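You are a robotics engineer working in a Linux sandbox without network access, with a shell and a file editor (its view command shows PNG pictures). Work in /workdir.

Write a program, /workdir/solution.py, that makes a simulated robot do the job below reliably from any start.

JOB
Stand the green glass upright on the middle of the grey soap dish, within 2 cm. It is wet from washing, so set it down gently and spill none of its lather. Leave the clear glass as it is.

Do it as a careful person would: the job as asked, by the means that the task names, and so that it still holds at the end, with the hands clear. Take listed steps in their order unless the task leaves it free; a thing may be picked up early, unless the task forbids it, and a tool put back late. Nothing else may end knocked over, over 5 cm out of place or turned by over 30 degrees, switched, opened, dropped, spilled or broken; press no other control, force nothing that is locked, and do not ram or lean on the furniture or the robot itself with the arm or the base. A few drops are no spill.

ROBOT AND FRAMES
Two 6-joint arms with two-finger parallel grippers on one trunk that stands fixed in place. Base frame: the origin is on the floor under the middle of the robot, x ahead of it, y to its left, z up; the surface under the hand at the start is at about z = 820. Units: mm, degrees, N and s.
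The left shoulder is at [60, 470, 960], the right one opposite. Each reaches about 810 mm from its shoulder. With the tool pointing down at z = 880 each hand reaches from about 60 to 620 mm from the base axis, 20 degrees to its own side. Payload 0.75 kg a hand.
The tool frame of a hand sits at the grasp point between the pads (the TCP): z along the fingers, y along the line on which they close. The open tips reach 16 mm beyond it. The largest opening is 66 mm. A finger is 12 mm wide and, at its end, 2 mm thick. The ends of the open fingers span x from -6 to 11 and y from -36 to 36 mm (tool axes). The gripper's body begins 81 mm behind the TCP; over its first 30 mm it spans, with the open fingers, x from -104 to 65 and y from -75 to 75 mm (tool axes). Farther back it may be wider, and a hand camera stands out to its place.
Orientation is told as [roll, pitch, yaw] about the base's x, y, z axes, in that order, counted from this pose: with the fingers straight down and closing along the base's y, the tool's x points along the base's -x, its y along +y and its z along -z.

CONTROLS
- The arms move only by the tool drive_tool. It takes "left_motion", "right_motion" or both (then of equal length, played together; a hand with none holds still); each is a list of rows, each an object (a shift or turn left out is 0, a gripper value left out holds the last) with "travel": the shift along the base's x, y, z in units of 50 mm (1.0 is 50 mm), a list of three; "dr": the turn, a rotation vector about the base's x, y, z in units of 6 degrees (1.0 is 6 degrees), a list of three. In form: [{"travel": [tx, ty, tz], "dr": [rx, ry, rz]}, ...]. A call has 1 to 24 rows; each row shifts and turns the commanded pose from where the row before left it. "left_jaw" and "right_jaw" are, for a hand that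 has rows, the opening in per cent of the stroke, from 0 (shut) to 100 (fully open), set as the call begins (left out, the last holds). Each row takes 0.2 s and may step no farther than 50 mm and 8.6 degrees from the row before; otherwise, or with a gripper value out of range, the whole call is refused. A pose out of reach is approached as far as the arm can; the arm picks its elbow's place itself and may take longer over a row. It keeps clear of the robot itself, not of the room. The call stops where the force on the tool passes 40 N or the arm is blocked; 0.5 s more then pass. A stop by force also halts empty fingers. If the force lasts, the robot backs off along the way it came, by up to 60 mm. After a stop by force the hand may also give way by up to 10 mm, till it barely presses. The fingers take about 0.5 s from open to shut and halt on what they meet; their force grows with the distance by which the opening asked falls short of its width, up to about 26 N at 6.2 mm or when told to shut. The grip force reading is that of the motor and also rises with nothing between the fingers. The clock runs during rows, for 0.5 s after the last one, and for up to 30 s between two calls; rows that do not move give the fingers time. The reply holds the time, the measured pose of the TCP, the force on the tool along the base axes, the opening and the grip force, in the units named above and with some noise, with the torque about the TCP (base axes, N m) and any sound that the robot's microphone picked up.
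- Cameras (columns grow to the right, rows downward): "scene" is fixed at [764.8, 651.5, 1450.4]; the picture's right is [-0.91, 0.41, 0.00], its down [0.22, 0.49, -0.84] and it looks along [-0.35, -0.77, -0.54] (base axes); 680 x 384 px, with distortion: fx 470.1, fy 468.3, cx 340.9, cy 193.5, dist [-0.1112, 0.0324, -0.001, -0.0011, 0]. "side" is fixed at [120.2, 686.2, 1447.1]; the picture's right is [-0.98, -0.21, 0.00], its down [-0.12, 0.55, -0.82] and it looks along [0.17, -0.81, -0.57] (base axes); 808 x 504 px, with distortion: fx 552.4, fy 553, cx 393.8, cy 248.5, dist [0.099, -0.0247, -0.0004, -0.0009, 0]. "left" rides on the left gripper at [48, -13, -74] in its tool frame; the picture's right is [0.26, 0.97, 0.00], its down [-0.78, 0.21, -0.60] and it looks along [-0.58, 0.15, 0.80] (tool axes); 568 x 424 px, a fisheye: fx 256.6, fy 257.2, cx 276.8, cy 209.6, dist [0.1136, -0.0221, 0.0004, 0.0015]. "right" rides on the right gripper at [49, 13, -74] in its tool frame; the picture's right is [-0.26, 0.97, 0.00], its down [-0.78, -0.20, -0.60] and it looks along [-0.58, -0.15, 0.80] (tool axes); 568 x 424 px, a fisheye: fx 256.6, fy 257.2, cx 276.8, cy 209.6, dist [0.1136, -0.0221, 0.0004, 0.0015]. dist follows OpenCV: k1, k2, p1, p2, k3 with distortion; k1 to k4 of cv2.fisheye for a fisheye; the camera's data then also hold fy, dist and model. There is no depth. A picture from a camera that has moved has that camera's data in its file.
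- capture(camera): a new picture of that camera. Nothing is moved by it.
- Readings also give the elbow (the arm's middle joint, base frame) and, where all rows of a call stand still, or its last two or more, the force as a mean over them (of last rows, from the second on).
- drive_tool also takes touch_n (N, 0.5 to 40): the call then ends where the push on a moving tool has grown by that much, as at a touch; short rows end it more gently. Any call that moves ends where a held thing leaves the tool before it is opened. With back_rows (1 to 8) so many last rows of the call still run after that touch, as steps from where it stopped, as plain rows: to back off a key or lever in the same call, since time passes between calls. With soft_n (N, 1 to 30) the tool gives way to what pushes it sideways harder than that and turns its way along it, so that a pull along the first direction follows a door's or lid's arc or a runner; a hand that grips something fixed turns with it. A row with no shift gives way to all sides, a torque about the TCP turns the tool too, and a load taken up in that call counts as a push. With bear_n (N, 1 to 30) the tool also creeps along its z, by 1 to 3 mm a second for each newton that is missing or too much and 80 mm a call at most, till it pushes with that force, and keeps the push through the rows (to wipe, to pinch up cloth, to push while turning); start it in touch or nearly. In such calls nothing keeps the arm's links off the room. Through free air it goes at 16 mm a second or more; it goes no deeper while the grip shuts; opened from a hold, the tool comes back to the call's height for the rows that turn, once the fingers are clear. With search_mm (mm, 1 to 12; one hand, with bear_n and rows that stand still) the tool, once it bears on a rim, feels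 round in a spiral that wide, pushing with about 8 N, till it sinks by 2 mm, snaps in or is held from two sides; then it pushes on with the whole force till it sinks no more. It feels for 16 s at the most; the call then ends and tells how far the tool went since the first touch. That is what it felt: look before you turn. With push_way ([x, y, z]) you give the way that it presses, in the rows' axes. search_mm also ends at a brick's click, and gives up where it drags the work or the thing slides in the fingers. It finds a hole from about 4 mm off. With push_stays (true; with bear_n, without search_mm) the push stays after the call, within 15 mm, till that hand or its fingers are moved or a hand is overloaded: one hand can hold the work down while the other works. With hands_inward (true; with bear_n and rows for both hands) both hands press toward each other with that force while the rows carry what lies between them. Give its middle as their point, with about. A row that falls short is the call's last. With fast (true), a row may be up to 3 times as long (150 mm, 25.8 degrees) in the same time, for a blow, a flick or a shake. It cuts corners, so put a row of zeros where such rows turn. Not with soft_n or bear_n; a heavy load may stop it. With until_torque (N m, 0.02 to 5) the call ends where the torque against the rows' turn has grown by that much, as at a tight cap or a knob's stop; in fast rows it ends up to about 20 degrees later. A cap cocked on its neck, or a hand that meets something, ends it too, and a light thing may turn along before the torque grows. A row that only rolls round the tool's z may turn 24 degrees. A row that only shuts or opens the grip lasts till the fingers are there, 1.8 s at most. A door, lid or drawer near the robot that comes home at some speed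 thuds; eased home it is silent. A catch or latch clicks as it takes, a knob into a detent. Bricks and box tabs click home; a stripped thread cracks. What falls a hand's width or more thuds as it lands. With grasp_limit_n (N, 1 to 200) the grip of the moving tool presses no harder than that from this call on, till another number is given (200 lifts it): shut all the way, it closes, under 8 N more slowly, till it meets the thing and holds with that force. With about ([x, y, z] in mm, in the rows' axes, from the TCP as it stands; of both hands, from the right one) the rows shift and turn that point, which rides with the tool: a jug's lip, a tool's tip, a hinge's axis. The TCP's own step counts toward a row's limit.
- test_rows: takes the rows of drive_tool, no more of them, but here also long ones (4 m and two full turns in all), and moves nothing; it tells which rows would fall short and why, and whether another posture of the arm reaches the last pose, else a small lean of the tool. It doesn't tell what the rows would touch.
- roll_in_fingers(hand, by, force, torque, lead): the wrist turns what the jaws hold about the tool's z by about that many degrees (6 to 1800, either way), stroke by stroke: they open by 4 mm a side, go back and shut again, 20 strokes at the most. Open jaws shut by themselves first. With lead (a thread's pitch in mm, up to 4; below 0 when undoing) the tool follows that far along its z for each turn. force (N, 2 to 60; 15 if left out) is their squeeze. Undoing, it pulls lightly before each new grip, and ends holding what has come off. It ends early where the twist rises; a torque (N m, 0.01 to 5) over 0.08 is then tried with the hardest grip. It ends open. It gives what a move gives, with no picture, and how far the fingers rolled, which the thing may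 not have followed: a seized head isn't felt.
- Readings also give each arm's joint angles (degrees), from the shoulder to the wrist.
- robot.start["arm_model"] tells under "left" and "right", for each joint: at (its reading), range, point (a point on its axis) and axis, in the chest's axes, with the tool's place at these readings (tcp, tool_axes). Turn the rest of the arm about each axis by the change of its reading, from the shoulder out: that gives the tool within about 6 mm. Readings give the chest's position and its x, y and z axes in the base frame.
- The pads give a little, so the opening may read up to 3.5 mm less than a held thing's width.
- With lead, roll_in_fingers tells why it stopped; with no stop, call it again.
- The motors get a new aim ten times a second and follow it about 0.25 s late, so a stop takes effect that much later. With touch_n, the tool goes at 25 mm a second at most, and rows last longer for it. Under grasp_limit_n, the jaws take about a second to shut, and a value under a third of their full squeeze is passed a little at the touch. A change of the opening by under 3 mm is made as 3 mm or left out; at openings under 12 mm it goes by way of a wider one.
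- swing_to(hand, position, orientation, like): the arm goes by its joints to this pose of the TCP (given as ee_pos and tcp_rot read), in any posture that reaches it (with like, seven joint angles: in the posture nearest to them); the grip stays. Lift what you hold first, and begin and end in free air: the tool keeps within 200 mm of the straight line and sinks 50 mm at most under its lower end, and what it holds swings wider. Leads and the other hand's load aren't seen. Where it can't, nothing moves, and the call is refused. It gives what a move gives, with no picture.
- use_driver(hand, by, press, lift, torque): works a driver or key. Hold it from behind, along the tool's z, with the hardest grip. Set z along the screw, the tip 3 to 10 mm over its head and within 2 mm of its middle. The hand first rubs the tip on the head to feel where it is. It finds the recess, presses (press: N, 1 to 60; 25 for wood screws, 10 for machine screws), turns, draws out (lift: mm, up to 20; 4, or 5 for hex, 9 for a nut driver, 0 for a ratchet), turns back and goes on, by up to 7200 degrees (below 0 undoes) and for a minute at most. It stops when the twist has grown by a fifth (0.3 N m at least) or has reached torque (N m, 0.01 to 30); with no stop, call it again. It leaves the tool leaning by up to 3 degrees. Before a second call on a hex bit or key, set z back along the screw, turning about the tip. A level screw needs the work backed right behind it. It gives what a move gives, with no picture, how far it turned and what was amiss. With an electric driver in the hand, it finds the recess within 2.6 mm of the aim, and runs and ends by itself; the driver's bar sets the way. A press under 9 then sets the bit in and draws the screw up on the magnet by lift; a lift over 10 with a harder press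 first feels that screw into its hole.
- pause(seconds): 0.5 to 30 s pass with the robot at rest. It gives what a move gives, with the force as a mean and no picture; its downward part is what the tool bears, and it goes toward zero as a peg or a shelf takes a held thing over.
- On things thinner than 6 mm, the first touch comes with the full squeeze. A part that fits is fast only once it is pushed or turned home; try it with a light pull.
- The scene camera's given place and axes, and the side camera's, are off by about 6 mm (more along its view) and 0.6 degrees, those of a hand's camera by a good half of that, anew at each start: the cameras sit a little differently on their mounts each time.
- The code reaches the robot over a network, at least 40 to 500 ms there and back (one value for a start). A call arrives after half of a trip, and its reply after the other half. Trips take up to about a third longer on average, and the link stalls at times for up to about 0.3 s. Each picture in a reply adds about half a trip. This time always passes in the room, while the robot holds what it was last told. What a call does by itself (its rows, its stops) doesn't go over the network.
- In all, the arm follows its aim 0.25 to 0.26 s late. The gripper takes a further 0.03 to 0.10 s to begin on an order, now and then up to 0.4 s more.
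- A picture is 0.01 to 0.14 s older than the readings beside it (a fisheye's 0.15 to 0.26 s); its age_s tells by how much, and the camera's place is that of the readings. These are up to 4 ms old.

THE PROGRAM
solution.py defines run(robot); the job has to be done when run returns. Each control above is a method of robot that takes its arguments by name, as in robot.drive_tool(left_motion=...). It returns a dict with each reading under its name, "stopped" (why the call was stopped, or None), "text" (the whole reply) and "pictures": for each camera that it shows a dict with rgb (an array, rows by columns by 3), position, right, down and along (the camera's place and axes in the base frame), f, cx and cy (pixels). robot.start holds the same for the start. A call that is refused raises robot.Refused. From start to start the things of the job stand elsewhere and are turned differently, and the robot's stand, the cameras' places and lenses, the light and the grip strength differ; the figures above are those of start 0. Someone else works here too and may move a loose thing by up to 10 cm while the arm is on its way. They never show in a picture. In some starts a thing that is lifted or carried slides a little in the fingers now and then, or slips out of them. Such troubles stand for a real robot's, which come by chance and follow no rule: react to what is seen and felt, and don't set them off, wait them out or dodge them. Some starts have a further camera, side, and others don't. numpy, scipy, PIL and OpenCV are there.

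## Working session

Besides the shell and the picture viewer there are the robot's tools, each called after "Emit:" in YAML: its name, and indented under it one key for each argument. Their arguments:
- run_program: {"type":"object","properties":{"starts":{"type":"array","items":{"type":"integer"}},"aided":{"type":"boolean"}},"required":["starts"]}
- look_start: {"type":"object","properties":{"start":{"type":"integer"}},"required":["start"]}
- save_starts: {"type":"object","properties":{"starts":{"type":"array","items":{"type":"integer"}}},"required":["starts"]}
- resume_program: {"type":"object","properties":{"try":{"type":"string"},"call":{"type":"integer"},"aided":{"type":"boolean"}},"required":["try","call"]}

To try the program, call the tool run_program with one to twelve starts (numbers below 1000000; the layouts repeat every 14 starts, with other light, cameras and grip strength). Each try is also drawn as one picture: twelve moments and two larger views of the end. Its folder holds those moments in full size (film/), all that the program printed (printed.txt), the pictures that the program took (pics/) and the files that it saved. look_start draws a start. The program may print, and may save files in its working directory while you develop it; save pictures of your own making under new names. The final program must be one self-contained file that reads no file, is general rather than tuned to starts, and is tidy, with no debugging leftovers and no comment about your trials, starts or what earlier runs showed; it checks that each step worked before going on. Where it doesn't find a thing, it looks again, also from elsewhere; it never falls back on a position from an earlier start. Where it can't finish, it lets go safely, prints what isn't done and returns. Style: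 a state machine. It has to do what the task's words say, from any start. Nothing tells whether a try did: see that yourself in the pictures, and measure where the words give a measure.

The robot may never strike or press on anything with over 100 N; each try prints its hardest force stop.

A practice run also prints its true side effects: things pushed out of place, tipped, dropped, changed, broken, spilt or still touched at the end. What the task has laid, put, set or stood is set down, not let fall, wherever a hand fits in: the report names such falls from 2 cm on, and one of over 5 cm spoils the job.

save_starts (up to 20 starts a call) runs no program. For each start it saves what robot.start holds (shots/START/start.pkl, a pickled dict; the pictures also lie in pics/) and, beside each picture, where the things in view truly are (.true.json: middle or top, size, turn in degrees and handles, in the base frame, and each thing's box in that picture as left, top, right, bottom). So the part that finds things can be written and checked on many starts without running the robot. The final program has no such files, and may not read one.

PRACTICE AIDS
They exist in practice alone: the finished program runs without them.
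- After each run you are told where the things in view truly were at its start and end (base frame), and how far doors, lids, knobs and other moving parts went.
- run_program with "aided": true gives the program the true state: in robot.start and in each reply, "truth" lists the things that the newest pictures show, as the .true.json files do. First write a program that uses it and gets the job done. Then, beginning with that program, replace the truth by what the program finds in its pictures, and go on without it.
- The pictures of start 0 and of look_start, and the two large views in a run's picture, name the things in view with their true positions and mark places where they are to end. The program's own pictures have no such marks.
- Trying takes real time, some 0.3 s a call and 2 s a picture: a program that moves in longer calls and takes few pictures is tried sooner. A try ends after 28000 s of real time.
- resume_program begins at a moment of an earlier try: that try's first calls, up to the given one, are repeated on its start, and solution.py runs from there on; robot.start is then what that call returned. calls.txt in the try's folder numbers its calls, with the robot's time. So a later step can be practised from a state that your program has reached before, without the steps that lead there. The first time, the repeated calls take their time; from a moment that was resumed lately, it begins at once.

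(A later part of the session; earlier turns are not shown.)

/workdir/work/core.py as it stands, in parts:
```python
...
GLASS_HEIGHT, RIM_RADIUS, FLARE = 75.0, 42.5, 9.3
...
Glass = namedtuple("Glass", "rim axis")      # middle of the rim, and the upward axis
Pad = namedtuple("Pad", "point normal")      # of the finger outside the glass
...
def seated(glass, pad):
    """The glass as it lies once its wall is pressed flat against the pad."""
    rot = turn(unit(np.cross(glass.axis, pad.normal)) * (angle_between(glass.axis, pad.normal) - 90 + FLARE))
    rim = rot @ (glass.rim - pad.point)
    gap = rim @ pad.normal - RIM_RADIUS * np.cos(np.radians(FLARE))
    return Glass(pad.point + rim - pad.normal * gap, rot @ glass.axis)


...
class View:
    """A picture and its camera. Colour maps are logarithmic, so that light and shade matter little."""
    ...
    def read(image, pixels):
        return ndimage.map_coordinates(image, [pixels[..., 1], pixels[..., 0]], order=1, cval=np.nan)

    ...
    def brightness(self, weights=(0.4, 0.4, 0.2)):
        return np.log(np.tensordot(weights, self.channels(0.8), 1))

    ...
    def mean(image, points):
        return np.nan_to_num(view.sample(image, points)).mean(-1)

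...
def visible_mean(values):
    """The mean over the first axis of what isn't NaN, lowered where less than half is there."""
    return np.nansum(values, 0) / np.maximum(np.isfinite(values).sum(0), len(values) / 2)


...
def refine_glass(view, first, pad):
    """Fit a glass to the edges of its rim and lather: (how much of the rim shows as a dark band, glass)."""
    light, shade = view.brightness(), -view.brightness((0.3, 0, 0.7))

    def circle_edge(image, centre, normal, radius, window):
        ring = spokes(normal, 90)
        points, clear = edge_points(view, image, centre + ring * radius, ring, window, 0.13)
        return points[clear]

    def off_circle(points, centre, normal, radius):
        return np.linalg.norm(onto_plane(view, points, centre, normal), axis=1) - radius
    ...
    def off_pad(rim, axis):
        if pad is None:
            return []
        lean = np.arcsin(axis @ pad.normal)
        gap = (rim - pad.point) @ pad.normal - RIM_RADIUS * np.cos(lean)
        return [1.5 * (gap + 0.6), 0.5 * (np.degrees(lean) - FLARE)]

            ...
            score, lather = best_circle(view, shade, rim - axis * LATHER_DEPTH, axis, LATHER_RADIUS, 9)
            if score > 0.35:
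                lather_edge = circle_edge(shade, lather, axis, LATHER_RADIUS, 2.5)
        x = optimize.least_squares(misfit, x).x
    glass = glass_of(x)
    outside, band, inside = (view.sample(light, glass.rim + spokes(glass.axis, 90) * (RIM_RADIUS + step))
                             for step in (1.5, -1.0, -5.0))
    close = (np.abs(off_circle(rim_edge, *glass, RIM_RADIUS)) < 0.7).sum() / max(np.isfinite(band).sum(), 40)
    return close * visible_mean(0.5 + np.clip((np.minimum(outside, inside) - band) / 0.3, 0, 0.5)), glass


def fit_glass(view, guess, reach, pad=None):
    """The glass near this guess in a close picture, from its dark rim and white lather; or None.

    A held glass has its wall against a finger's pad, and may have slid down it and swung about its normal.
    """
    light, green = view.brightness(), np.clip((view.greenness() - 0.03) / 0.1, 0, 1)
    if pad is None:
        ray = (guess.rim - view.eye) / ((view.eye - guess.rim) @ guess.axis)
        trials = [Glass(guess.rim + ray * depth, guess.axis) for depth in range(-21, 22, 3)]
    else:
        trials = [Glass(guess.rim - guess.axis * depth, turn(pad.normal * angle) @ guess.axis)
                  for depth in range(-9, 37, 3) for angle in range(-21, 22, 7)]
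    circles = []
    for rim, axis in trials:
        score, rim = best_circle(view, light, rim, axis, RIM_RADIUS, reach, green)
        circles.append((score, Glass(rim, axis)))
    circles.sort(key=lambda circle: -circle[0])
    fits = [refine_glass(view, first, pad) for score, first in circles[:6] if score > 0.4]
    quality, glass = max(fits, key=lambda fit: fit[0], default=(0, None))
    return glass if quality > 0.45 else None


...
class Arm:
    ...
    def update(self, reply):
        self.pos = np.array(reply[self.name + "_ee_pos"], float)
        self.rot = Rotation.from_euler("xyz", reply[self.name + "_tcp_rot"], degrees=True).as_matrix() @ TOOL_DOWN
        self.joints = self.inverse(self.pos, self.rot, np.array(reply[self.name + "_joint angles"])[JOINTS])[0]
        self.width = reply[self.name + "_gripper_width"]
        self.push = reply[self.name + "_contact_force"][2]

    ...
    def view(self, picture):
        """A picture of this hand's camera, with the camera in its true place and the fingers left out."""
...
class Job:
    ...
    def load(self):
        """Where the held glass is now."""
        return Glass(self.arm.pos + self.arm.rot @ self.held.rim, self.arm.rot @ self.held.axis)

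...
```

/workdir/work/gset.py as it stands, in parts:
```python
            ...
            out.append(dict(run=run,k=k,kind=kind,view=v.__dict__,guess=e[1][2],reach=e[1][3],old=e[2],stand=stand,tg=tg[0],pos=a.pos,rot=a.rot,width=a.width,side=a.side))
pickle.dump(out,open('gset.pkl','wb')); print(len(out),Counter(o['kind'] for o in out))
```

View /workdir/work/o.png

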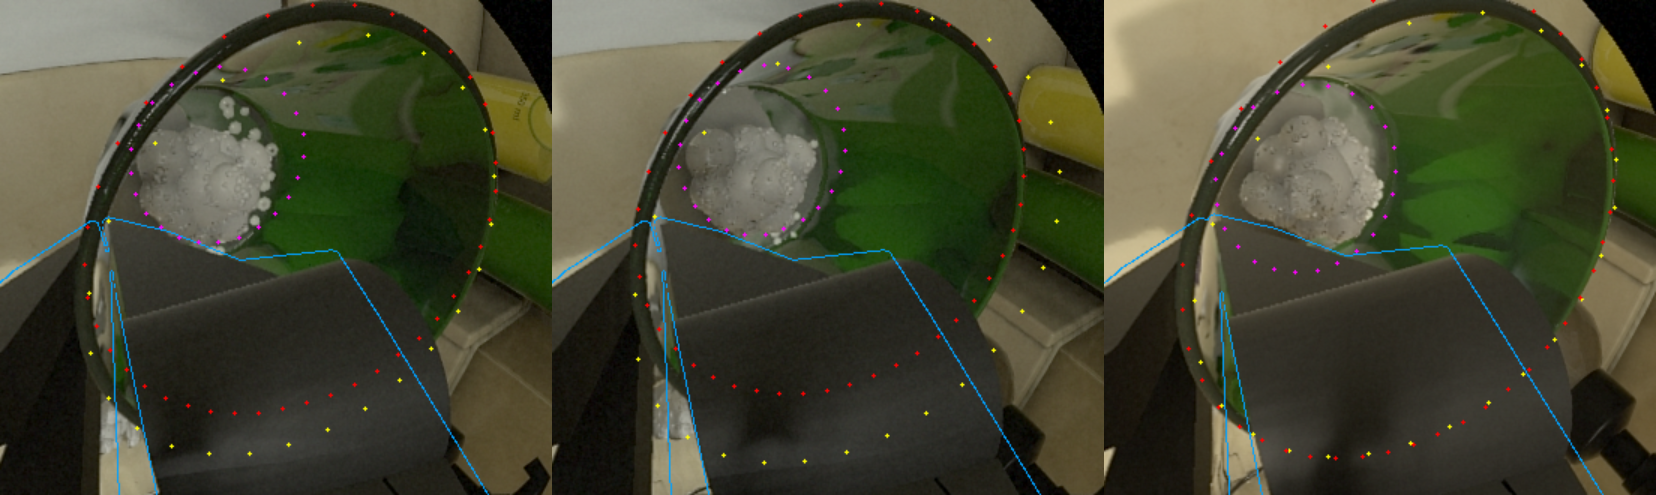

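```bash
cd /workdir/work; cat > g5.py <<'E'
import sys,importlib,types,pickle,numpy as np,multiprocessing as mp
src=open('core.py').read()
V={'base':[],
 'rb':[("light, shade = view.brightness(), -view","light, shade = view.brightness((0.6,0,0.4)), -view")],
 'r':[("light, shade = view.brightness(), -view","light, shade = view.brightness((0.6,0.15,0.25)), -view")],
 'lean':[("    return close * visible_mean(","    close /= 1 + (np.linalg.norm(off_pad(*glass)) / 5) ** 2\n    return close * visible_mean(")],
 'stiff':[("0.5 * (np.degrees(lean) - FLARE)","0.8 * (np.degrees(lean) - FLARE - 1)")],
}
V['rb+lean']=V['rb']+V['lean']; V['r+lean']=V['r']+V['lean']
G=pickle.load(open('gset.pkl','rb'))
def build(name):
    s=src
    for a,b in V[name]: assert a in s,a; s=s.replace(a,b)
    s=s.replace("return glass if quality > 0.45 else None","return glass, quality")
    m=types.ModuleType('c'); exec(s,m.__dict__); return m
def one(i):
    o=G[i]; v=M.View.__new__(M.View); v.__dict__.update(o['view']); v.rgb=v.rgb.astype(np.float32)
    n=-o['side']*o['rot'][:,1]; pad=M.Pad(o['pos']-n*o['width']/2,n); g=M.Glass(*o['guess'])
    g,q=M.fit_glass(v,M.seated(g,pad) if o['kind']=='lift' else g,12,pad)
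    if g is None: return 99,0
    return np.linalg.norm(g.rim-37.5*g.axis-o['tg']['centre']-o['stand'][0]),q
for name in sys.argv[1:]:
    M=build(name); I=[i for i,o in enumerate(G) if o['kind']=='lift']
    R=np.array(mp.get_context('fork').Pool(2).map(one,I)); ok=R[:,1]>0.45; e=R[ok,0]
    print(name,'none',(~ok).sum(),'err of those',R[~ok,0].round(),'median %.2f p90 %.2f >6: %d max %.1f q %.2f'%(np.median(e),np.percentile(e,90),(e>6).sum(),e.max(),R[:,1].mean()),flush=True)
E
time python g5.py base rb r lean stiff rb+lean
```

```text
base none 3 err of those [15.  7.  2.] median 1.65 p90 4.29 >6: 5 max 10.4 q 0.71
rb none 6 err of those [16.  9.  2.  5.  3.  1.] median 1.50 p90 4.35 >6: 5 max 10.0 q 0.69
r none 3 err of those [14.  7.  1.] median 1.50 p90 4.36 >6: 6 max 10.4 q 0.71
lean none 5 err of those [15.  4.  4.  2.  2.] median 1.61 p90 3.86 >6: 2 max 10.1 q 0.69
stiff none 4 err of those [17.  1.  1.  1.] median 1.53 p90 3.81 >6: 4 max 10.1 q 0.71
rb+lean none 12 err of those [ 7. 16.  9.  8.  3.  4.  2.  7.  3. 10.  1.  1.] median 1.48 p90 3.69 >6: 2 max 10.0 q 0.66
real	7m19.572s
user	14m5.707s
sys	0m17.276s
```

```bash
cd /workdir && wc -l work/core.py && cat work/core.py
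```

```text
1072 work/core.py
"""Stand the green glass upright on the middle of the grey soap dish.

The glass is wider than the jaws, so a hand pinches its wall at the rim. Where
one arm can't reach both the glass and the dish, the glass is set down on the
counter between the arms and the other hand takes it on from there.
Lengths are in mm, angles in degrees, places in the base frame.
"""
from collections import Counter, namedtuple
from enum import Enum, auto

import cv2
import numpy as np
from scipy import ndimage, optimize
from scipy.spatial.transform import Rotation

UP = np.array([0.0, 0.0, 1.0])

# The things
COUNTER = 820.0
GLASS_HEIGHT, RIM_RADIUS, FLARE = 75.0, 42.5, 9.3
LATHER_RADIUS, LATHER_DEPTH = 28.5, 62.0     # the white disc in the glass, below the rim
DISH_HALF, DISH_CORNER = np.array([61.8, 44.3]), 23.5
DISH_HEIGHT, DISH_FLOOR = 24.0, 9.0
DISH_YAWS = np.arange(0, 180, 12)

# The robot
JOINTS = [0, 1, 3, 4, 5, 6]                  # of the seven that are read, those that turn
JOINT_PLAY = np.array([0.2, 1.25, 0.45, 0.2, 0.3, 0.2])   # lag that friction causes
MOST_BIAS = 3.0                              # steady lag of a joint, from its load
HAND_LENGTH = 200.0                          # from the wrist to the TCP
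EASY_REACH, FULL_REACH = 575.0, 602.0        # from the shoulder to the wrist
ROW_TIME, MOST_ROWS = 0.2, 24
TOOL_DOWN = np.diag([-1.0, 1.0, -1.0])
FINGERTIP = np.array([[12.5, 12.9, -5.8], [9.0, -0.2, 16.8], [-1.1, -0.5, 16.2], [-11.4, 2.4, -11.8]])
FINGER_HULLS = (np.r_[FINGERTIP, [[14, 24, -26], [-30, 4, -55], [5, 30, -55]]],
                np.array([[17, 18, -26], [18, 31, -30], [12, 34, -36], [8, 36, -62], [-25, 6, -62], [20, 12, -62]]))
TIP_CORNER, TIP_WIDTH = np.array([-6.0, 0.0, 16.0]), 17.0
FINGER_TAPER = 15.0                          # of the finger's edge behind that corner

# The handling
LONGEST_CHORD = 48.0                         # of the wall that a tilted finger may span
FIRM_DEPTH = 32.0                            # of the fingertips below the rim, to carry with
NEAR = 645.0                                 # from the shoulder; a far glass is drawn in to this
SOFT_GRIP, FULL_GRIP, TOUCH_FORCE = 15.0, 200.0, 6.0
JAW_OPEN, EMPTY = 55, 0.8                    # per cent; mm
LOOK_BACK, HOVER_BACK = 90.0, 56.0           # along the tool, from the pinch
CARRY_HEIGHT, DRAW_HEIGHT = 42.0, 15.0       # of the glass's foot over the counter
SIGHT_DISTANCES = 55.0, 110.0                # short of the dish, so that the load doesn't hide it
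CENTRED, TOLERANCE = 13.0, 20.0

Glass = namedtuple("Glass", "rim axis")      # middle of the rim, and the upward axis
Pad = namedtuple("Pad", "point normal")      # of the finger outside the glass
Pinch = namedtuple("Pinch", "lean tilt")     # of the tool: with the flared wall, and about the closing axis

# By growing reach. The tilted ones hold less well, and only serve to draw the glass nearer.
PINCHES = [Pinch(lean, 0) for lean in (12, 15, 18)] + [Pinch(12 + 1.25 * i, 25 + 5 * i) for i in range(7)]


# ---------------------------------------------------------------- geometry

def unit(v):
    return v / (np.linalg.norm(v, axis=-1, keepdims=True) + 1e-9)


def turn(vector):
    return Rotation.from_rotvec(vector, degrees=True).as_matrix()


def turn_vector(matrix):
    return Rotation.from_matrix(matrix).as_rotvec(degrees=True)


def turn_between(a, b):
    """The rotation vector that takes direction a to direction b."""
    return unit(np.cross(a, b)) * np.degrees(np.arccos(np.clip(a @ b, -1, 1)))


def angle_between(a, b):
    return np.linalg.norm(turn_between(a, b))


def heading(angle):
    a = np.radians(angle)
    return np.stack([np.cos(a), np.sin(a), np.zeros_like(a)], -1)


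def flat_distance(a, b):
    return np.linalg.norm(np.asarray(a)[..., :2] - np.asarray(b)[..., :2], axis=-1)


def at_height(point, z):
    point = np.array(point, float)
    point[..., 2] = z
    return point


def plane_axes(normal):
    a = unit(np.cross([0.0, 1.0, 0.0], normal))
    return np.array([a, np.cross(normal, a)])


def spokes(normal, count):
    return heading(np.arange(count) * 360 / count)[:, :2] @ plane_axes(normal)


def grid(xs, ys, z):
    x, y = np.meshgrid(xs, ys, indexing="ij")
    return np.stack([x, y, np.full(x.shape, float(z))], -1)


def seated(glass, pad):
    """The glass as it lies once its wall is pressed flat against the pad."""
    rot = turn(unit(np.cross(glass.axis, pad.normal)) * (angle_between(glass.axis, pad.normal) - 90 + FLARE))
    rim = rot @ (glass.rim - pad.point)
    gap = rim @ pad.normal - RIM_RADIUS * np.cos(np.radians(FLARE))
    return Glass(pad.point + rim - pad.normal * gap, rot @ glass.axis)


def dish_outline(count, yaw):
    """Evenly spaced points of the dish's outline about its middle, and their outward normals."""
    angle = np.arange(721) / 2 + 0.25
    normal = heading(angle)[:, :2]
    point = np.sign(normal) * (DISH_HALF - DISH_CORNER) + DISH_CORNER * normal
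    length = np.r_[0, np.cumsum(np.linalg.norm(np.diff(point, axis=0), axis=1))]
    even = (np.arange(count) + 0.5) * length[-1] / count
    point = np.stack([np.interp(even, length, point[:, 0]), np.interp(even, length, point[:, 1]), 0 * even], -1)
    return point @ turn(UP * yaw).T, heading(np.interp(even, length, angle) + yaw)


# ---------------------------------------------------------------- pictures

class View:
    """A picture and its camera. Colour maps are logarithmic, so that light and shade matter little."""

    def __init__(self, picture):
        self.rgb = np.asarray(picture["rgb"], np.float32)
        self.eye = np.array(picture["position"], float)
        self.axes = np.array([picture[k] for k in ("right", "down", "along")], float)
        self.focal = np.array([picture["f"], picture.get("fy", picture["f"])])
        self.middle = np.array([picture["cx"], picture["cy"]])
        self.dist = list(picture.get("dist", [])) + [0.0] * 5
        self.fisheye = picture.get("model") == "fisheye"
        self.hidden = np.zeros(self.rgb.shape[:2], np.uint8)

    def project(self, points):
        x, y, z = np.moveaxis((points - self.eye) @ self.axes.T, -1, 0)
        k = self.dist
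        if self.fisheye:
            r = np.hypot(x, y) + 1e-9
            angle = np.arctan2(r, z)
            scale = angle * np.polyval([k[3], k[2], k[1], k[0], 1], angle ** 2) / r
            u, v, valid = x * scale, y * scale, angle < 1.4
        else:
            a, b = x / np.maximum(z, 1), y / np.maximum(z, 1)
            r2 = a * a + b * b
            scale = np.polyval([k[4], k[1], k[0], 1], r2)
            u = a * scale + 2 * k[2] * a * b + k[3] * (r2 + 2 * a * a)
            v = b * scale + k[2] * (r2 + 2 * b * b) + 2 * k[3] * a * b
            valid = r2 < 1.5
        return np.where(valid[..., None], np.stack([u, v], -1) * self.focal + self.middle, -9.0)

    @staticmethod
    def read(image, pixels):
        return ndimage.map_coordinates(image, [pixels[..., 1], pixels[..., 0]], order=1, cval=np.nan)

    def sample(self, image, points):
        """The image's values at these points; NaN outside the picture and where it is hidden."""
        return self.read(np.where(self.hidden, np.nan, image), self.project(points))

    def hide(self, points, margin):
        """Leave out what lies behind the convex hull of these points."""
        pixels = self.project(points)
        hull = cv2.convexHull(np.int32(pixels[(pixels != -9.0).all(-1)]))
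        if hull is not None:
            cv2.fillConvexPoly(self.hidden, hull, 1)
            cv2.polylines(self.hidden, [hull], True, 1, 2 * margin)

    def hide_glass(self, glass):
        ring = spokes(glass.axis, 24)
        self.hide(np.r_[glass.rim + ring * RIM_RADIUS, glass.rim - glass.axis * GLASS_HEIGHT + ring * 30], 3)

    def level(self, vertical, pivot):
        """Turn the camera about this point, so that what it sees as the vertical points up."""
        rot = turn(turn_between(vertical, UP))
        self.eye, self.axes = pivot + rot @ (self.eye - pivot), self.axes @ rot.T

    def channels(self, blur):
        return np.moveaxis(cv2.GaussianBlur(self.rgb, (0, 0), blur) + 5, -1, 0)

    def brightness(self, weights=(0.4, 0.4, 0.2)):
        return np.log(np.tensordot(weights, self.channels(0.8), 1))

    def greenness(self):
        r, g, b = self.channels(1.0)
        return np.log(g / np.maximum(r, b))

    def yellowness(self):
        r, g, b = self.channels(1.2)
        return np.log((r + g) / 2 / b)

    def purpleness(self):
        r, g, b = self.channels(1.5)
        return np.log(np.minimum(r, b) / g)


def steepest(profiles, offsets):
    """For each profile, where it rises most over eight samples, and by how much."""
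    rise = np.nan_to_num(profiles[:, 8:] - profiles[:, :-8])
    best = rise.argmax(1)
    inner = (best > 0) & (best < rise.shape[1] - 1)
    return offsets[4:-4][best], rise.max(1) * inner


def camera_shift(view, origin, axes, width):
    """How far a hand's camera sits from its given place (tool axes), told by the open fingertips."""
    sides = np.repeat([-1.0, 1.0], 18)[:, None]
    steps = np.repeat(np.diff(FINGERTIP, axis=0), 6, 0)
    edge = np.repeat(FINGERTIP[:-1], 6, 0) + steps * np.tile(np.linspace(0.15, 0.85, 6), 3)[:, None]
    mirror = np.c_[np.ones(36), sides, np.ones(36)]
    edge = np.tile(edge + [0, width / 2, 0], (2, 1)) * mirror

    def pixels(shift):
        return view.project(origin + (edge - shift) @ axes.T)

    along = unit(pixels(-unit(np.tile(steps, (2, 1))) * mirror) - pixels(0))
    outward = along[:, ::-1] * [-1, 1] * sides
    light = np.log(view.channels(0.8).max(0))
    trials = np.mgrid[-10:11, -8:9, -12:13].reshape(3, -1).T.astype(float)
    at = pixels(trials[:, None])
    contrast = np.nan_to_num(view.read(light, at + 2.5 * outward) - view.read(light, at - 2.5 * outward))
    fit = np.clip(contrast / 0.5, 0, 1).mean(1)
    if fit.max() < 0.6:
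        return np.zeros(3)
    first = trials[fit.argmax()]
    offsets = np.arange(-4, 4.1, 0.25)
    where, _ = steepest(view.read(np.exp(light), pixels(first)[:, None] + outward[:, None] * offsets[:, None]), offsets)
    found = pixels(first) + outward * where[:, None]
    return optimize.least_squares(lambda s: np.r_[((pixels(s) - found) * outward).sum(1), 0.1 * s],
                                  first, loss="soft_l1", f_scale=0.7).x


def glass_scores(view, places):
    """How well the picture shows a dark green tumbler standing on each of these places (up to 1)."""
    green = np.clip((view.greenness() - 0.04) / 0.12, 0, 1)
    away = unit((places - view.eye) * [1, 1, 0])[..., None, :]
    across = np.cross(away, UP)

    def rings(*specs):
        parts = [(z, r, heading(np.array(angles, float))) for z, r, angles in specs]
        return np.concatenate([places[..., None, :] + z * UP + r * (h[:, :1] * away + h[:, 1:2] * across)
                               for z, r, h in parts], -2)

    def mean(image, points):
        return np.nan_to_num(view.sample(image, points)).mean(-1)

    inside = rings((70, 34, range(0, 360, 45)), (45, 31, range(22, 360, 45)), (15, 27, range(90, 271, 45)))
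    around = rings((82, 56, range(-90, 91, 30)), (40, 52, (-90, 90)), (0, 46, range(90, 271, 30)))
    light = np.exp(view.brightness((0, 1, 0)))
    darker = np.clip((1 - mean(light, inside) / (mean(light, around) + 1e-6)) / 0.25, 0.3, 1)
    return (mean(green, inside) - mean(green, around)) * darker


def dish_scores(view, tops, step):
    """How well the picture shows the grey dish's top on each place of a grid (up to 1), for each of DISH_YAWS."""
    pad = int(90 / step)
    yellow = np.pad(view.sample(view.yellowness(), tops), pad, constant_values=np.nan)
    rows, cols = tops.shape[:2]

    def shifted(offset):
        i, j = np.round(offset[:2] / step).astype(int) + pad
        return yellow[i:i + rows, j:j + cols]

    scores = []
    for yaw in DISH_YAWS:
        outline, outward = dish_outline(24, yaw)
        core = np.fmax.reduce([shifted(p / 2) for p in outline[::4]]) - 0.05
        contrast = [shifted(p + (2 * step + 2) * n) - np.fmax(shifted(p - (step + 2) * n), core)
                    for p, n in zip(outline, outward)]
        scores.append(np.nan_to_num(np.clip(np.array(contrast) / 0.15, -0.5, 1)).mean(0))
    purple = ndimage.uniform_filter(np.nan_to_num(view.sample(view.purpleness(), tops)), int(60 / step))
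    return np.array(scores) * np.clip((0.2 - purple) / 0.1, 0.3, 1)


def bare_counter(view, places):
    """For each place, the share of a patch round it that shows nothing but the beige counter."""
    patches = places[:, None] + np.concatenate([spokes(UP, 12) * r for r in (15, 38, 60)])
    yellow = view.sample(view.yellowness(), patches)
    if np.isnan(yellow).all():
        return np.zeros(len(places))
    usual = np.nanpercentile(yellow, 65)
    return (np.abs(yellow - usual) < 0.1).mean(1) * (usual > 0.1)


def visible_mean(values):
    """The mean over the first axis of what isn't NaN, lowered where less than half is there."""
    return np.nansum(values, 0) / np.maximum(np.isfinite(values).sum(0), len(values) / 2)


def best_circle(view, image, centre, normal, radius, reach, green=None):
    """The circle in this plane, within reach, whose outside is most clearly brighter: (score, middle)."""
    half = int(reach + radius + 4)
    span = np.arange(-half, half + 1.0)
    plane = centre + grid(span, span, 0)[..., :2] @ plane_axes(normal)
    light = view.sample(image, plane)

    def shifted(values, offset):
        i, j = half + np.round(offset).astype(int)
        return values[i - reach:i + reach + 1, j - reach:j + reach + 1]

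    ring = spokes(UP, 60)[:, :2]
    contrast = np.array([shifted(light, d * (radius + 1.5)) - shifted(light, d * (radius - 1.2)) for d in ring])
    score = visible_mean(np.clip(contrast / 0.4, -0.25, 1))
    if green is not None:
        green = view.sample(green, plane)
        share = visible_mean(np.array([shifted(green, d * (radius - inset)) for d in ring[::3] for inset in (6, 14)]))
        score = score * np.clip(share / 0.25, 0, 1)
    i, j = np.unravel_index(score.argmax(), score.shape)
    return score[i, j], plane[half - reach + i, half - reach + j]


def edge_points(view, image, outline, outward, window, least):
    """Points near an outline at which the image rises outward, and which of them are clear."""
    offsets = np.linspace(-1.5, 1.5, 25) * window
    where, rise = steepest(view.sample(image, outline[:, None] + outward[:, None] * offsets[:, None]), offsets)
    return outline + outward * where[:, None], rise > least


def onto_plane(view, points, centre, normal):
    rays = points - view.eye
    return view.eye + rays * ((centre - view.eye) @ normal / (rays @ normal))[:, None] - centre


def soften(misses, scale):
    """Misses whose squares grow only slowly beyond this scale, so that stray edges count little."""
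    return np.sign(misses) * scale * np.sqrt(np.log1p((misses / scale) ** 2))


def refine_glass(view, first, pad):
< truncated lines 341-740 >
...f.robot.capture(camera=name)["pictures"][name] for name in names}
        hands = {arm.name: arm for arm in self.arms}
        return [(hands[name].view(picture), 36) if name in hands else (View(picture), 12)
                for name, picture in pictures.items()]

    def locate(self, views, scorer, last, least):
        """The place within reach on which the cameras agree best, or None if it scores too little."""
        step = 6.0
        places = grid(np.arange(120, 900, step), np.arange(-760, 760, step), COUNTER)
        total = np.zeros(places.shape[:2])
        for view, error in views:
            score = np.maximum(scorer(view, places, step), 0) ** 2
            total += 0.8 * ndimage.maximum_filter(score, 2 * int(error / step) + 1) + 0.2 * score
        total *= np.min([flat_distance(places, arm.shoulder) for arm in self.arms], 0) < 800
        if last is not None:
            total *= np.where(flat_distance(places, last) < 170, 1, 0.5)
        best = np.unravel_index(ndimage.gaussian_filter(total, 1).argmax(), total.shape)
        return places[best] if total[best] >= least else None

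    def locate_dish(self, views):
        place = self.locate(views, lambda view, places, step: dish_scores(view, places + UP * DISH_HEIGHT, step).max(0),
                            self.dish, 0.5)
        if place is not None:
            self.dish = place + UP * DISH_HEIGHT
        return place is not None

    def measure_dish(self, view, glass, guess):
        """The middle of the dish's top in a picture of the working hand that shows this glass before it; or None."""
        view.hide_glass(glass)
        view.level(self.arm.vertical(glass.rim), glass.rim)
        return fit_dish(view, guess, 130)

    def survey(self):
        views = self.views()
        last = None if self.glass is None else self.glass.rim
        place = self.locate(views, lambda view, places, _: glass_scores(view, places), last, 0.3)
        if not self.locate_dish(views) and self.dish is None or place is None:
            return State.SEARCH
        self.glass, self.nudge = Glass(place + UP * GLASS_HEIGHT, UP), None
        if self.spots is None:
            places = grid(np.arange(320, 500, 10), np.arange(-40, 41, 10), COUNTER).reshape(-1, 3)
            places = places[np.max([flat_distance(places, arm.shoulder) for arm in self.arms], 0) < 625]
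            self.spots = places, np.max([bare_counter(view, places) for view, _ in views], 0)
        return State.PLAN

    def search(self):
        """Move the hands, so that their cameras see other parts and the arms hide other parts."""
        stands = [(300, 300, 1080), (470, 260, 1100), (280, 140, 1080), (400, 420, 1130)]
        if self.visits[State.SEARCH] > len(stands):
            return self.fail("the dish, or the glass standing on the counter, can't be found")
        x, y, z = stands[self.visits[State.SEARCH] - 1]
        for arm in self.arms:
            arm.travel(np.array([x, y * arm.side, z], float), TOOL_DOWN, 100)
        return State.SURVEY

    def park(self, arm):
        pos = np.array([300.0, 310.0 * arm.side, 1060.0])
        if np.linalg.norm(pos - arm.pos) > 40:
            arm.travel(pos, TOOL_DOWN, 100)

    # ---- taking the glass

    def reaches_dish(self, arm):
        """Whether the arm reaches both the dish and the place to sight it from."""
        rim = at_height(self.dish, COUNTER + CARRY_HEIGHT + GLASS_HEIGHT)
        return arm.stretch(*pinch_pose(arm, rim, PINCHES[0])) < EASY_REACH - 30

    def plan(self):
        """Choose the arm and its pinch, and take the other arm out of the way."""
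        pinches = {arm: best_pinch(arm, self.glass.rim) for arm in self.arms}
        self.arm = min(self.arms, key=lambda arm: (pinches[arm].tilt, not self.reaches_dish(arm),
                                                   flat_distance(self.glass.rim, arm.shoulder)))
        self.pinch = pinches[self.arm]
        for arm in self.arms:
            if arm is not self.arm:
                self.park(arm)
        return State.APPROACH

    def approach(self):
        """Look into the glass from near by."""
        arm = self.arm
        pos, rot = pinch_pose(arm, self.glass.rim, self.pinch)
        arm.travel(pos - rot[:, 2] * LOOK_BACK, rot, JAW_OPEN)
        view = arm.look()
        guess = Glass(self.glass.rim, UP)
        seen = fit_glass(view, guess, 35) or fit_glass(view, guess, 120)
        if seen is None or seen.axis[2] < np.cos(np.radians(35)):
            return State.SEARCH if self.visits[State.APPROACH] % 2 == 0 else State.SURVEY
        moved = flat_distance(seen.rim, self.glass.rim)
        self.glass = seen
        if moved > 30:
            self.nudge = None
        if moved > 30 or moved > 4 and best_pinch(arm, seen.rim) != self.pinch:
            return State.PLAN
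        if arm.stretch(*pinch_pose(arm, seen.rim, self.pinch)) > FULL_REACH + 15:
            return self.fail("it is out of reach")
        return State.HOVER

    def hover(self):
        """Bring the fingertips to just over the rim, and see that the glass is still there."""
        arm = self.arm
        pos, rot = pinch_pose(arm, self.glass.rim, self.pinch)
        arm.move(pos - rot[:, 2] * HOVER_BACK, rot, 50)
        seen = fit_glass(arm.look(), self.glass, 25)
        if seen is None or flat_distance(seen.rim, self.glass.rim) > 12:
            return State.APPROACH
        self.glass = seen
        if flat_distance(seen.rim, self.dish) > 110:
            arm.learn_vertical(seen)
        return State.STRADDLE

    def straddle(self):
        """Slide the open fingers down over the wall and centre them on it, unless they tip or shift the glass."""
        arm = self.arm
        before = self.glass
        arm.move(*pinch_pose(arm, before.rim, self.pinch), 40)
        for _ in range(3):
            seen = fit_glass(arm.look(), self.glass, 25)
            if seen is None or angle_between(seen.axis, before.axis) > 5:
                break
            self.glass = seen
            pos, rot = pinch_pose(arm, seen.rim, self.pinch)
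            miss = np.linalg.norm(pos - arm.pos)
            if abs((pos - arm.pos) @ rot[:, 1]) > 15:
                break
            arm.settle(pos, rot, 25)
            if miss < 6:
                return State.GRIP
        arm.withdraw(LOOK_BACK)
        return State.APPROACH

    def grip(self):
        """Close softly, so as not to knock the glass, and then hold it firmly: it is wet."""
        arm = self.arm
        self.pick, self.firm, self.for_dish = arm.rot, False, False
        self.hold(self.glass)
        arm.set_jaw(0, 8, grasp_limit_n=SOFT_GRIP)
        if not EMPTY < arm.width < 16:
            return State.RELEASE
        arm.set_jaw(0, 2, grasp_limit_n=FULL_GRIP)
        self.hold(seated(self.load(), arm.outer_pad()))
        return State.LIFT

    def hold(self, glass):
        self.held = Glass(self.arm.rot.T @ (glass.rim - self.arm.pos), self.arm.rot.T @ glass.axis)

    def load(self):
        """Where the held glass is now."""
        return Glass(self.arm.pos + self.arm.rot @ self.held.rim, self.arm.rot @ self.held.axis)

    def check_load(self, view):
        """Measure how the glass sits in the hand. Tells whether it was seen there."""
        seen = fit_glass(view, self.load(), 12, self.arm.outer_pad())
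        if seen is not None:
            self.hold(seen)
        return seen is not None

    def load_pose(self, foot):
        """The tool's pose at which the held glass stands upright with its foot here."""
        vertical = self.arm.vertical(foot)
        rot = turn(UP * (self.arm.bearing(foot) - self.arm.bearing(self.glass.rim))) @ self.pick
        lean = turn_between(rot @ self.held.axis, vertical)
        rot = turn(unit(lean) * np.clip(np.linalg.norm(lean) - 1.5, 0, 15)) @ rot
        axis = turn(turn_between(vertical, UP)) @ rot @ self.held.axis
        return foot + axis * GLASS_HEIGHT - rot @ self.held.rim, rot

    def lift(self):
        """Lift the glass, and see whether it hangs deep and straight enough in the fingers to be carried."""
        arm = self.arm
        foot = self.glass.rim[2] - GLASS_HEIGHT
        self.level = foot + DRAW_HEIGHT if self.pinch.tilt else max(COUNTER + CARRY_HEIGHT, foot + 25)
        before = self.held
        arm.move(arm.pos + UP * (self.level - foot), arm.rot, 30)
        if arm.width < EMPTY:
            return State.RECOVER
        seen = self.check_load(arm.look())
        deep = (self.held.rim - TIP_CORNER) @ self.held.axis > FIRM_DEPTH
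        straight = angle_between(self.held.axis, before.axis) < 14
        self.firm = self.pinch.tilt == 0 and (seen and deep and straight or self.visits[State.LIFT] > 7)
        return State.CARRY

    # ---- bringing it over

    def resting_place(self):
        """Where to set the glass on the counter for a new grip.

        With a firm hold, that is a bare place that both hands reach, well away from the dish.
        With any other, it is where the glass stood, or as much nearer as a firm hold needs.
        """
        if not self.firm:
            foot = self.glass.rim - UP * GLASS_HEIGHT
            return foot - heading(self.arm.bearing(foot)) * max(flat_distance(foot, self.arm.shoulder) - NEAR, 0)
        places, bare = self.spots
        room = np.minimum(flat_distance(places, self.dish), 205)
        return places[np.argmax(100 * bare + room - 0.1 * flat_distance(places, places.mean(0)))]

    def carry_to(self, place):
        self.arm.move(*self.load_pose(at_height(place, self.level)), 90 if self.firm else 35)
        if self.arm.width < EMPTY:
            raise Stopped("the hand is empty")

    def carry(self):
        """Choose where this hand takes the glass."""
        self.for_dish = self.firm and self.reaches_dish(self.arm)
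        if not self.for_dish:
            self.goal = self.resting_place()
        elif self.nudge is not None:
            self.goal = at_height(self.glass.rim + self.nudge, COUNTER + DISH_FLOOR)
        else:
            return State.SIGHT
        return State.ALIGN

    def sight(self):
        """Stop short of the dish, and measure it and the held glass in one picture."""
        arm = self.arm
        x, y, _ = unit(self.load_pose(self.dish)[1].T * [1, 1, 0])
        for distance in SIGHT_DISTANCES:
            self.carry_to(self.dish - y * arm.side * distance + x * 15)
            view = arm.look()
            self.check_load(view)
            found = self.measure_dish(view, self.load(), self.dish)
            if found is not None:
                moved, self.dish = flat_distance(found, self.dish), found
                self.goal = at_height(found, COUNTER + DISH_FLOOR)
                return State.CARRY if moved > 25 else State.ALIGN
        if self.visits[State.SIGHT] % 3 and self.locate_dish(self.views()):
            return State.CARRY
        self.goal, self.for_dish = self.resting_place(), False
        return State.ALIGN

    def align(self):
        """Bring the glass over its goal."""
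        self.carry_to(self.goal)
        if self.for_dish:
            self.arm.settle(*self.load_pose(at_height(self.goal, self.level)), 30)
        else:
            self.check_load(self.arm.look())
        return State.LOWER

    def height(self):
        """How far the glass's foot is above its goal."""
        return self.arm.pos[2] - self.load_pose(self.goal)[0][2]

    def touch_down(self):
        """Ease the glass down at its goal. Tells whether something bore it."""
        pos, rot = self.load_pose(self.goal)
        self.arm.move(pos + UP * min(18, self.height() - 7), rot, 25)
        return self.arm.feel_down(45)

    def lower(self):
        """Set the glass down. An early touch means that it has slid, or else that it met an edge: then aim anew."""
        if self.touch_down():
            most = 13 if self.for_dish else 20
            if self.height() > most:
                self.check_load(self.arm.look())
            if self.height() <= most or not self.firm or self.visits[State.LOWER] > 8:
                return State.RELEASE
        self.arm.move(*self.load_pose(at_height(self.goal, self.level)), 30)
        self.nudge = None
        self.locate_dish(self.views())
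        return State.CARRY

    def release(self):
        arm = self.arm
        self.glass = Glass(self.load().rim, UP)
        arm.set_jaw(0, 2)
        arm.set_jaw(JAW_OPEN, 3)
        self.held = self.nudge = None
        arm.withdraw(LOOK_BACK)
        return State.VERIFY if self.for_dish else State.PLAN

    def verify(self):
        """From higher up, measure the standing glass against the dish."""
        arm = self.arm
        pos, rot = pinch_pose(arm, self.glass.rim, PINCHES[0])
        for aside in (-10, 35):
            arm.travel(pos - rot[:, 2] * 170 - rot[:, 0] * aside, rot, 100)
            view = arm.look()
            seen = fit_glass(view, self.glass, 60)
            if seen is None:
                continue
            axis = turn(turn_between(arm.vertical(seen.rim), UP)) @ seen.axis
            base = seen.rim - axis * (GLASS_HEIGHT + DISH_FLOOR - DISH_HEIGHT)
            found = self.measure_dish(view, seen, base)
            if found is None:
                continue
            self.glass, self.dish = seen, found
            off = flat_distance(found, base)
            allowed = CENTRED if self.visits[State.VERIFY] < 4 else TOLERANCE - 3
            if off < allowed and angle_between(axis, UP) < 7:
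                print(f"The green glass stands on the soap dish, {off:.0f} mm from its middle.")
                return State.FINISH
            self.nudge = at_height(found - base, 0) if off < 40 else None
            return State.PLAN
        return State.SEARCH

    # ---- ending, and trouble

    def recover(self):
        """After a stopped move: go on if the glass is still held, else get clear and look anew."""
        arm = self.arm
        if arm is None:
            return State.SEARCH
        if self.held is not None:
            arm.set_jaw(0, 2)
            if arm.width >= EMPTY:
                self.check_load(arm.look())
                return State.CARRY
            self.glass = Glass(at_height(self.load().rim, COUNTER + GLASS_HEIGHT), UP)
            self.held = self.nudge = None
            arm.withdraw(60)
            return State.PLAN
        if arm.pos[2] < COUNTER + 130:
            arm.withdraw(60)
        return State.SURVEY

    def give_up(self):
        print(f"Not done: the green glass isn't known to stand on the soap dish, as {self.trouble}.")
        if self.held is not None:
            self.goal, self.for_dish = self.resting_place(), False
            self.align()
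            self.touch_down()
            self.release()
        return State.FINISH

    def finish(self):
        for arm in self.arms:
            if arm.pos[2] < COUNTER + 130:
                arm.withdraw(LOOK_BACK)
            self.park(arm)
        return State.END


def run(robot):
    Job(robot).run()
```

```bash
cd /workdir && sed -n 338,545p work/core.py
```

```text
def refine_glass(view, first, pad):
    """Fit a glass to the edges of its rim and lather: (how much of the rim shows as a dark band, glass)."""
    light, shade = view.brightness(), -view.brightness((0.3, 0, 0.7))

    def circle_edge(image, centre, normal, radius, window):
        ring = spokes(normal, 90)
        points, clear = edge_points(view, image, centre + ring * radius, ring, window, 0.13)
        return points[clear]

    def off_circle(points, centre, normal, radius):
        return np.linalg.norm(onto_plane(view, points, centre, normal), axis=1) - radius

    def glass_of(x):
        return Glass(x[:3], unit(first.axis + np.radians(x[3:]) @ plane_axes(first.axis)))

    def off_pad(rim, axis):
        if pad is None:
            return []
        lean = np.arcsin(axis @ pad.normal)
        gap = (rim - pad.point) @ pad.normal - RIM_RADIUS * np.cos(lean)
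        return [1.5 * (gap + 0.6), 0.5 * (np.degrees(lean) - FLARE)]

    def misfit(x):
        rim, axis = glass_of(x)
        edges = np.r_[off_circle(rim_edge, rim, axis, RIM_RADIUS),
                      0.4 * off_circle(lather_edge, rim - axis * LATHER_DEPTH, axis, LATHER_RADIUS)]
        return np.r_[soften(edges, 0.5), off_pad(rim, axis), 0.06 * x[3:], 0.02 * (rim - first.rim)]

    x, lather_edge = np.r_[first.rim, 0, 0], np.zeros((0, 3))
    for window in (2.5, 2, 1.5):
        rim, axis = glass_of(x)
        rim_edge = circle_edge(light, rim, axis, RIM_RADIUS, window)
        if window == 2:
            score, lather = best_circle(view, shade, rim - axis * LATHER_DEPTH, axis, LATHER_RADIUS, 9)
            if score > 0.35:
                lather_edge = circle_edge(shade, lather, axis, LATHER_RADIUS, 2.5)
        x = optimize.least_squares(misfit, x).x
    glass = glass_of(x)
    outside, band, inside = (view.sample(light, glass.rim + spokes(glass.axis, 90) * (RIM_RADIUS + step))
                             for step in (1.5, -1.0, -5.0))
    close = (np.abs(off_circle(rim_edge, *glass, RIM_RADIUS)) < 0.7).sum() / max(np.isfinite(band).sum(), 40)
    return close * visible_mean(0.5 + np.clip((np.minimum(outside, inside) - band) / 0.3, 0, 0.5)), glass


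def fit_glass(view, guess, reach, pad=None):
    """The glass near this guess in a close picture, from its dark rim and white lather; or None.

    A held glass has its wall against a finger's pad, and may have slid down it and swung about its normal.
    """
    light, green = view.brightness(), np.clip((view.greenness() - 0.03) / 0.1, 0, 1)
    if pad is None:
        ray = (guess.rim - view.eye) / ((view.eye - guess.rim) @ guess.axis)
        trials = [Glass(guess.rim + ray * depth, guess.axis) for depth in range(-21, 22, 3)]
    else:
        trials = [Glass(guess.rim - guess.axis * depth, turn(pad.normal * angle) @ guess.axis)
                  for depth in range(-9, 37, 3) for angle in range(-21, 22, 7)]
    circles = []
    for rim, axis in trials:
        score, rim = best_circle(view, light, rim, axis, RIM_RADIUS, reach, green)
        circles.append((score, Glass(rim, axis)))
    circles.sort(key=lambda circle: -circle[0])
    fits = [refine_glass(view, first, pad) for score, first in circles[:6] if score > 0.4]
    quality, glass = max(fits, key=lambda fit: fit[0], default=(0, None))
    return glass if quality > 0.45 else None


def refine_dish(view, centre, yaw):
    """Fit the dish's top to its edges: (the share of its outline that shows less that which is missing, its middle)."""
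    yellow, first = view.yellowness(), np.r_[centre, yaw]

    def misfit(x):
        local = np.abs(onto_plane(view, edge, x[:3], UP) @ turn(UP * x[3]))[:, :2] - (DISH_HALF - DISH_CORNER)
        off = np.linalg.norm(np.maximum(local, 0), axis=1) + np.minimum(local.max(1), 0) - DISH_CORNER
        return np.r_[soften(off, window / 5), (x - first) * [0.01, 0.01, 0.1, 0.01]]

    x, slack = first, np.array([30, 30, 12, 20])
    for window in (10, 6, 4):
        outline, outward = dish_outline(96, x[3])
        edge, clear = edge_points(view, yellow, x[:3] + outline, outward, window, 0.06)
        edge = edge[clear]
        x = optimize.least_squares(misfit, x, bounds=(first - slack, first + slack)).x
    shown = (np.abs(misfit(x)[:len(edge)]) < 1).sum()
    unhidden = np.isfinite([view.sample(yellow, x[:3] + outline + side * outward) for side in (-5, 5)]).all(0)
    return (shown - max(unhidden.sum() - shown, 0)) / 96, x[:3]


def fit_dish(view, guess, reach):
    """The middle of the dish's top near this guess in a close picture; or None."""
    span = np.arange(-reach - 90, reach + 91, 3.0)
    tops = grid(guess[0] + span, guess[1] + span, guess[2])
    scores = np.where(flat_distance(tops, guess) <= reach, dish_scores(view, tops, 3.0), -1).reshape(len(DISH_YAWS), -1)
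    fits = [refine_dish(view, tops.reshape(-1, 3)[scores[i].argmax()], DISH_YAWS[i])
            for i in np.argsort(-scores.max(1))[:5] if scores[i].max() > 0.2]
    quality, centre = max(fits, key=lambda fit: fit[0], default=(0, None))
    return centre if quality > 0.34 else None


# ---------------------------------------------------------------- arms

class Stopped(Exception):
    """A move ended early: the hand met something or lost its load."""


class Arm:
    """One arm: kinematics, moves that make up for the joints' friction, and its camera."""

    def __init__(self, robot, name):
        self.robot, self.name = robot, name
        self.side = 1 if name == "left" else -1
        start = robot.start
        model, chest = start["arm_model"][name], np.array(start["chest position"])
        self.zero = np.array(model["at"])[JOINTS]
        self.pivots = np.array(model["point"])[JOINTS] + chest
        self.hinges = unit(np.array(model["axis"], float)[JOINTS])
        self.limits = np.array(model["range"])[JOINTS]
        self.tool = np.array(model["tcp"]) + chest, Rotation.from_matrix(np.array(model["tool_axes"]).T).as_matrix()
        self.shoulder = self.pivots[1]
        self.update(start)
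        self.command, self.aim = (self.pos, self.rot), self.joints
        self.bias = np.zeros(6)              # aim less reading, midway in each joint's play
        self.slant = UP                      # the vertical as the hand's camera sees it, at bearing 0
        view = View(start["pictures"][name])
        self.mount = self.rot.T @ (view.eye - self.pos), view.axes @ self.rot
        self.camera_shift = camera_shift(view, self.pos, self.rot, self.width)

    def update(self, reply):
        self.pos = np.array(reply[self.name + "_ee_pos"], float)
        self.rot = Rotation.from_euler("xyz", reply[self.name + "_tcp_rot"], degrees=True).as_matrix() @ TOOL_DOWN
        self.joints = self.inverse(self.pos, self.rot, np.array(reply[self.name + "_joint angles"])[JOINTS])[0]
        self.width = reply[self.name + "_gripper_width"]
        self.push = reply[self.name + "_contact_force"][2]

    def forward(self, joints):
        """The tool's place and axes at these joint angles, and the Jacobian."""
        rot, shift, hinges, pivots = np.eye(3), np.zeros(3), [], []
        steps = turn(self.hinges * (joints - self.zero)[:, None])
        for hinge, pivot, step in zip(self.hinges, self.pivots, steps):
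            hinges.append(rot @ hinge)
            pivots.append(rot @ pivot + shift)
            shift, rot = shift + rot @ (pivot - step @ pivot), rot @ step
        pos = rot @ self.tool[0] + shift
        return pos, rot @ self.tool[1], np.c_[np.radians(np.cross(hinges, pos - pivots)), hinges].T

    def inverse(self, pos, rot, joints):
        """The joint angles for a pose, near those given, and by how much they miss it."""
        weight = np.array([1, 1, 1, 3, 3, 3.0])
        for _ in range(60):
            p, r, jacobian = self.forward(joints)
            miss = np.r_[pos - p, turn_vector(rot @ r.T)] * weight
            if np.linalg.norm(miss) < 0.02:
                break
            jacobian = jacobian * weight[:, None]
            step = np.linalg.solve(jacobian.T @ jacobian + 1e-3 * np.eye(6), jacobian.T @ miss)
            joints = joints + step / max(1, np.abs(step).max() / 15)
        return joints, np.linalg.norm(miss)

    def stretch(self, pos, rot):
        return np.linalg.norm(pos - HAND_LENGTH * rot[:, 2] - self.shoulder)

    def posture(self, pos, rot):
        """The elbow-up joint angles for a pose, or None where the arm has none."""
        joints, miss = self.inverse(pos, rot, np.array([self.bearing(pos), 30, 60, 0, 60, 0]))
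        joints[5] = (joints[5] + 180) % 360 - 180
        within = (joints > self.limits[:, 0] + 2).all() and (joints < self.limits[:, 1] - 2).all()
        return joints if miss < 1 and within and self.stretch(pos, rot) < FULL_REACH and joints[2] > 15 else None

    def bearing(self, point):
        return np.degrees(np.arctan2(point[1] - self.shoulder[1], point[0] - self.shoulder[0]))

    def vertical(self, point):
        """The vertical as the hand's camera sees it there: the hand leans a little from how it is read."""
        return turn(UP * self.bearing(point)) @ self.slant

    def learn_vertical(self, glass):
        if angle_between(glass.axis, UP) < 9:
            self.slant = turn(-UP * self.bearing(glass.rim)) @ glass.axis

    def outer_pad(self):
        inward = -self.side * self.rot[:, 1]
        return Pad(self.pos - inward * self.width / 2, inward)

    def send(self, aims, jaw=None, **options):
        """Command these joint aims, one a row."""
        rows = []
        for aim in aims:
            pos, rot, _ = self.forward(aim)
            shift, twist = pos - self.command[0], turn_vector(rot @ self.command[1].T)
            parts = int(max(np.linalg.norm(shift) / 48, np.linalg.norm(twist) / 8.3)) + 1
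            rows += [{"travel": (shift / 50 / parts).tolist(), "dr": (twist / 6 / parts).tolist()}] * parts
            self.command, self.aim = (pos, rot), aim
        if jaw is not None:
            options[self.name + "_jaw"] = jaw
        for batch in np.array_split(rows, -(-len(rows) // MOST_ROWS)):
            reply = self.robot.drive_tool(**{self.name + "_motion": list(batch)}, **options)
            self.update(reply)
            if reply["stopped"]:
                self.command, self.aim = (self.pos, self.rot), self.joints
                raise Stopped(reply["stopped"])

    def lead_through(self, path, **options):
        """Go through these joint angles with each aim ahead by the joint's play, and learn the bias."""
        before = last = self.joints
        lead, way, aims = self.aim - self.joints, np.zeros(6), []
        for joints in path:
            lead = np.clip(lead + 6 * (joints - last), self.bias - JOINT_PLAY, self.bias + JOINT_PLAY)
            way = np.where(np.abs(joints - last) > 0.03, np.sign(joints - last), way)
            aims.append(joints + lead)
            last = joints
```

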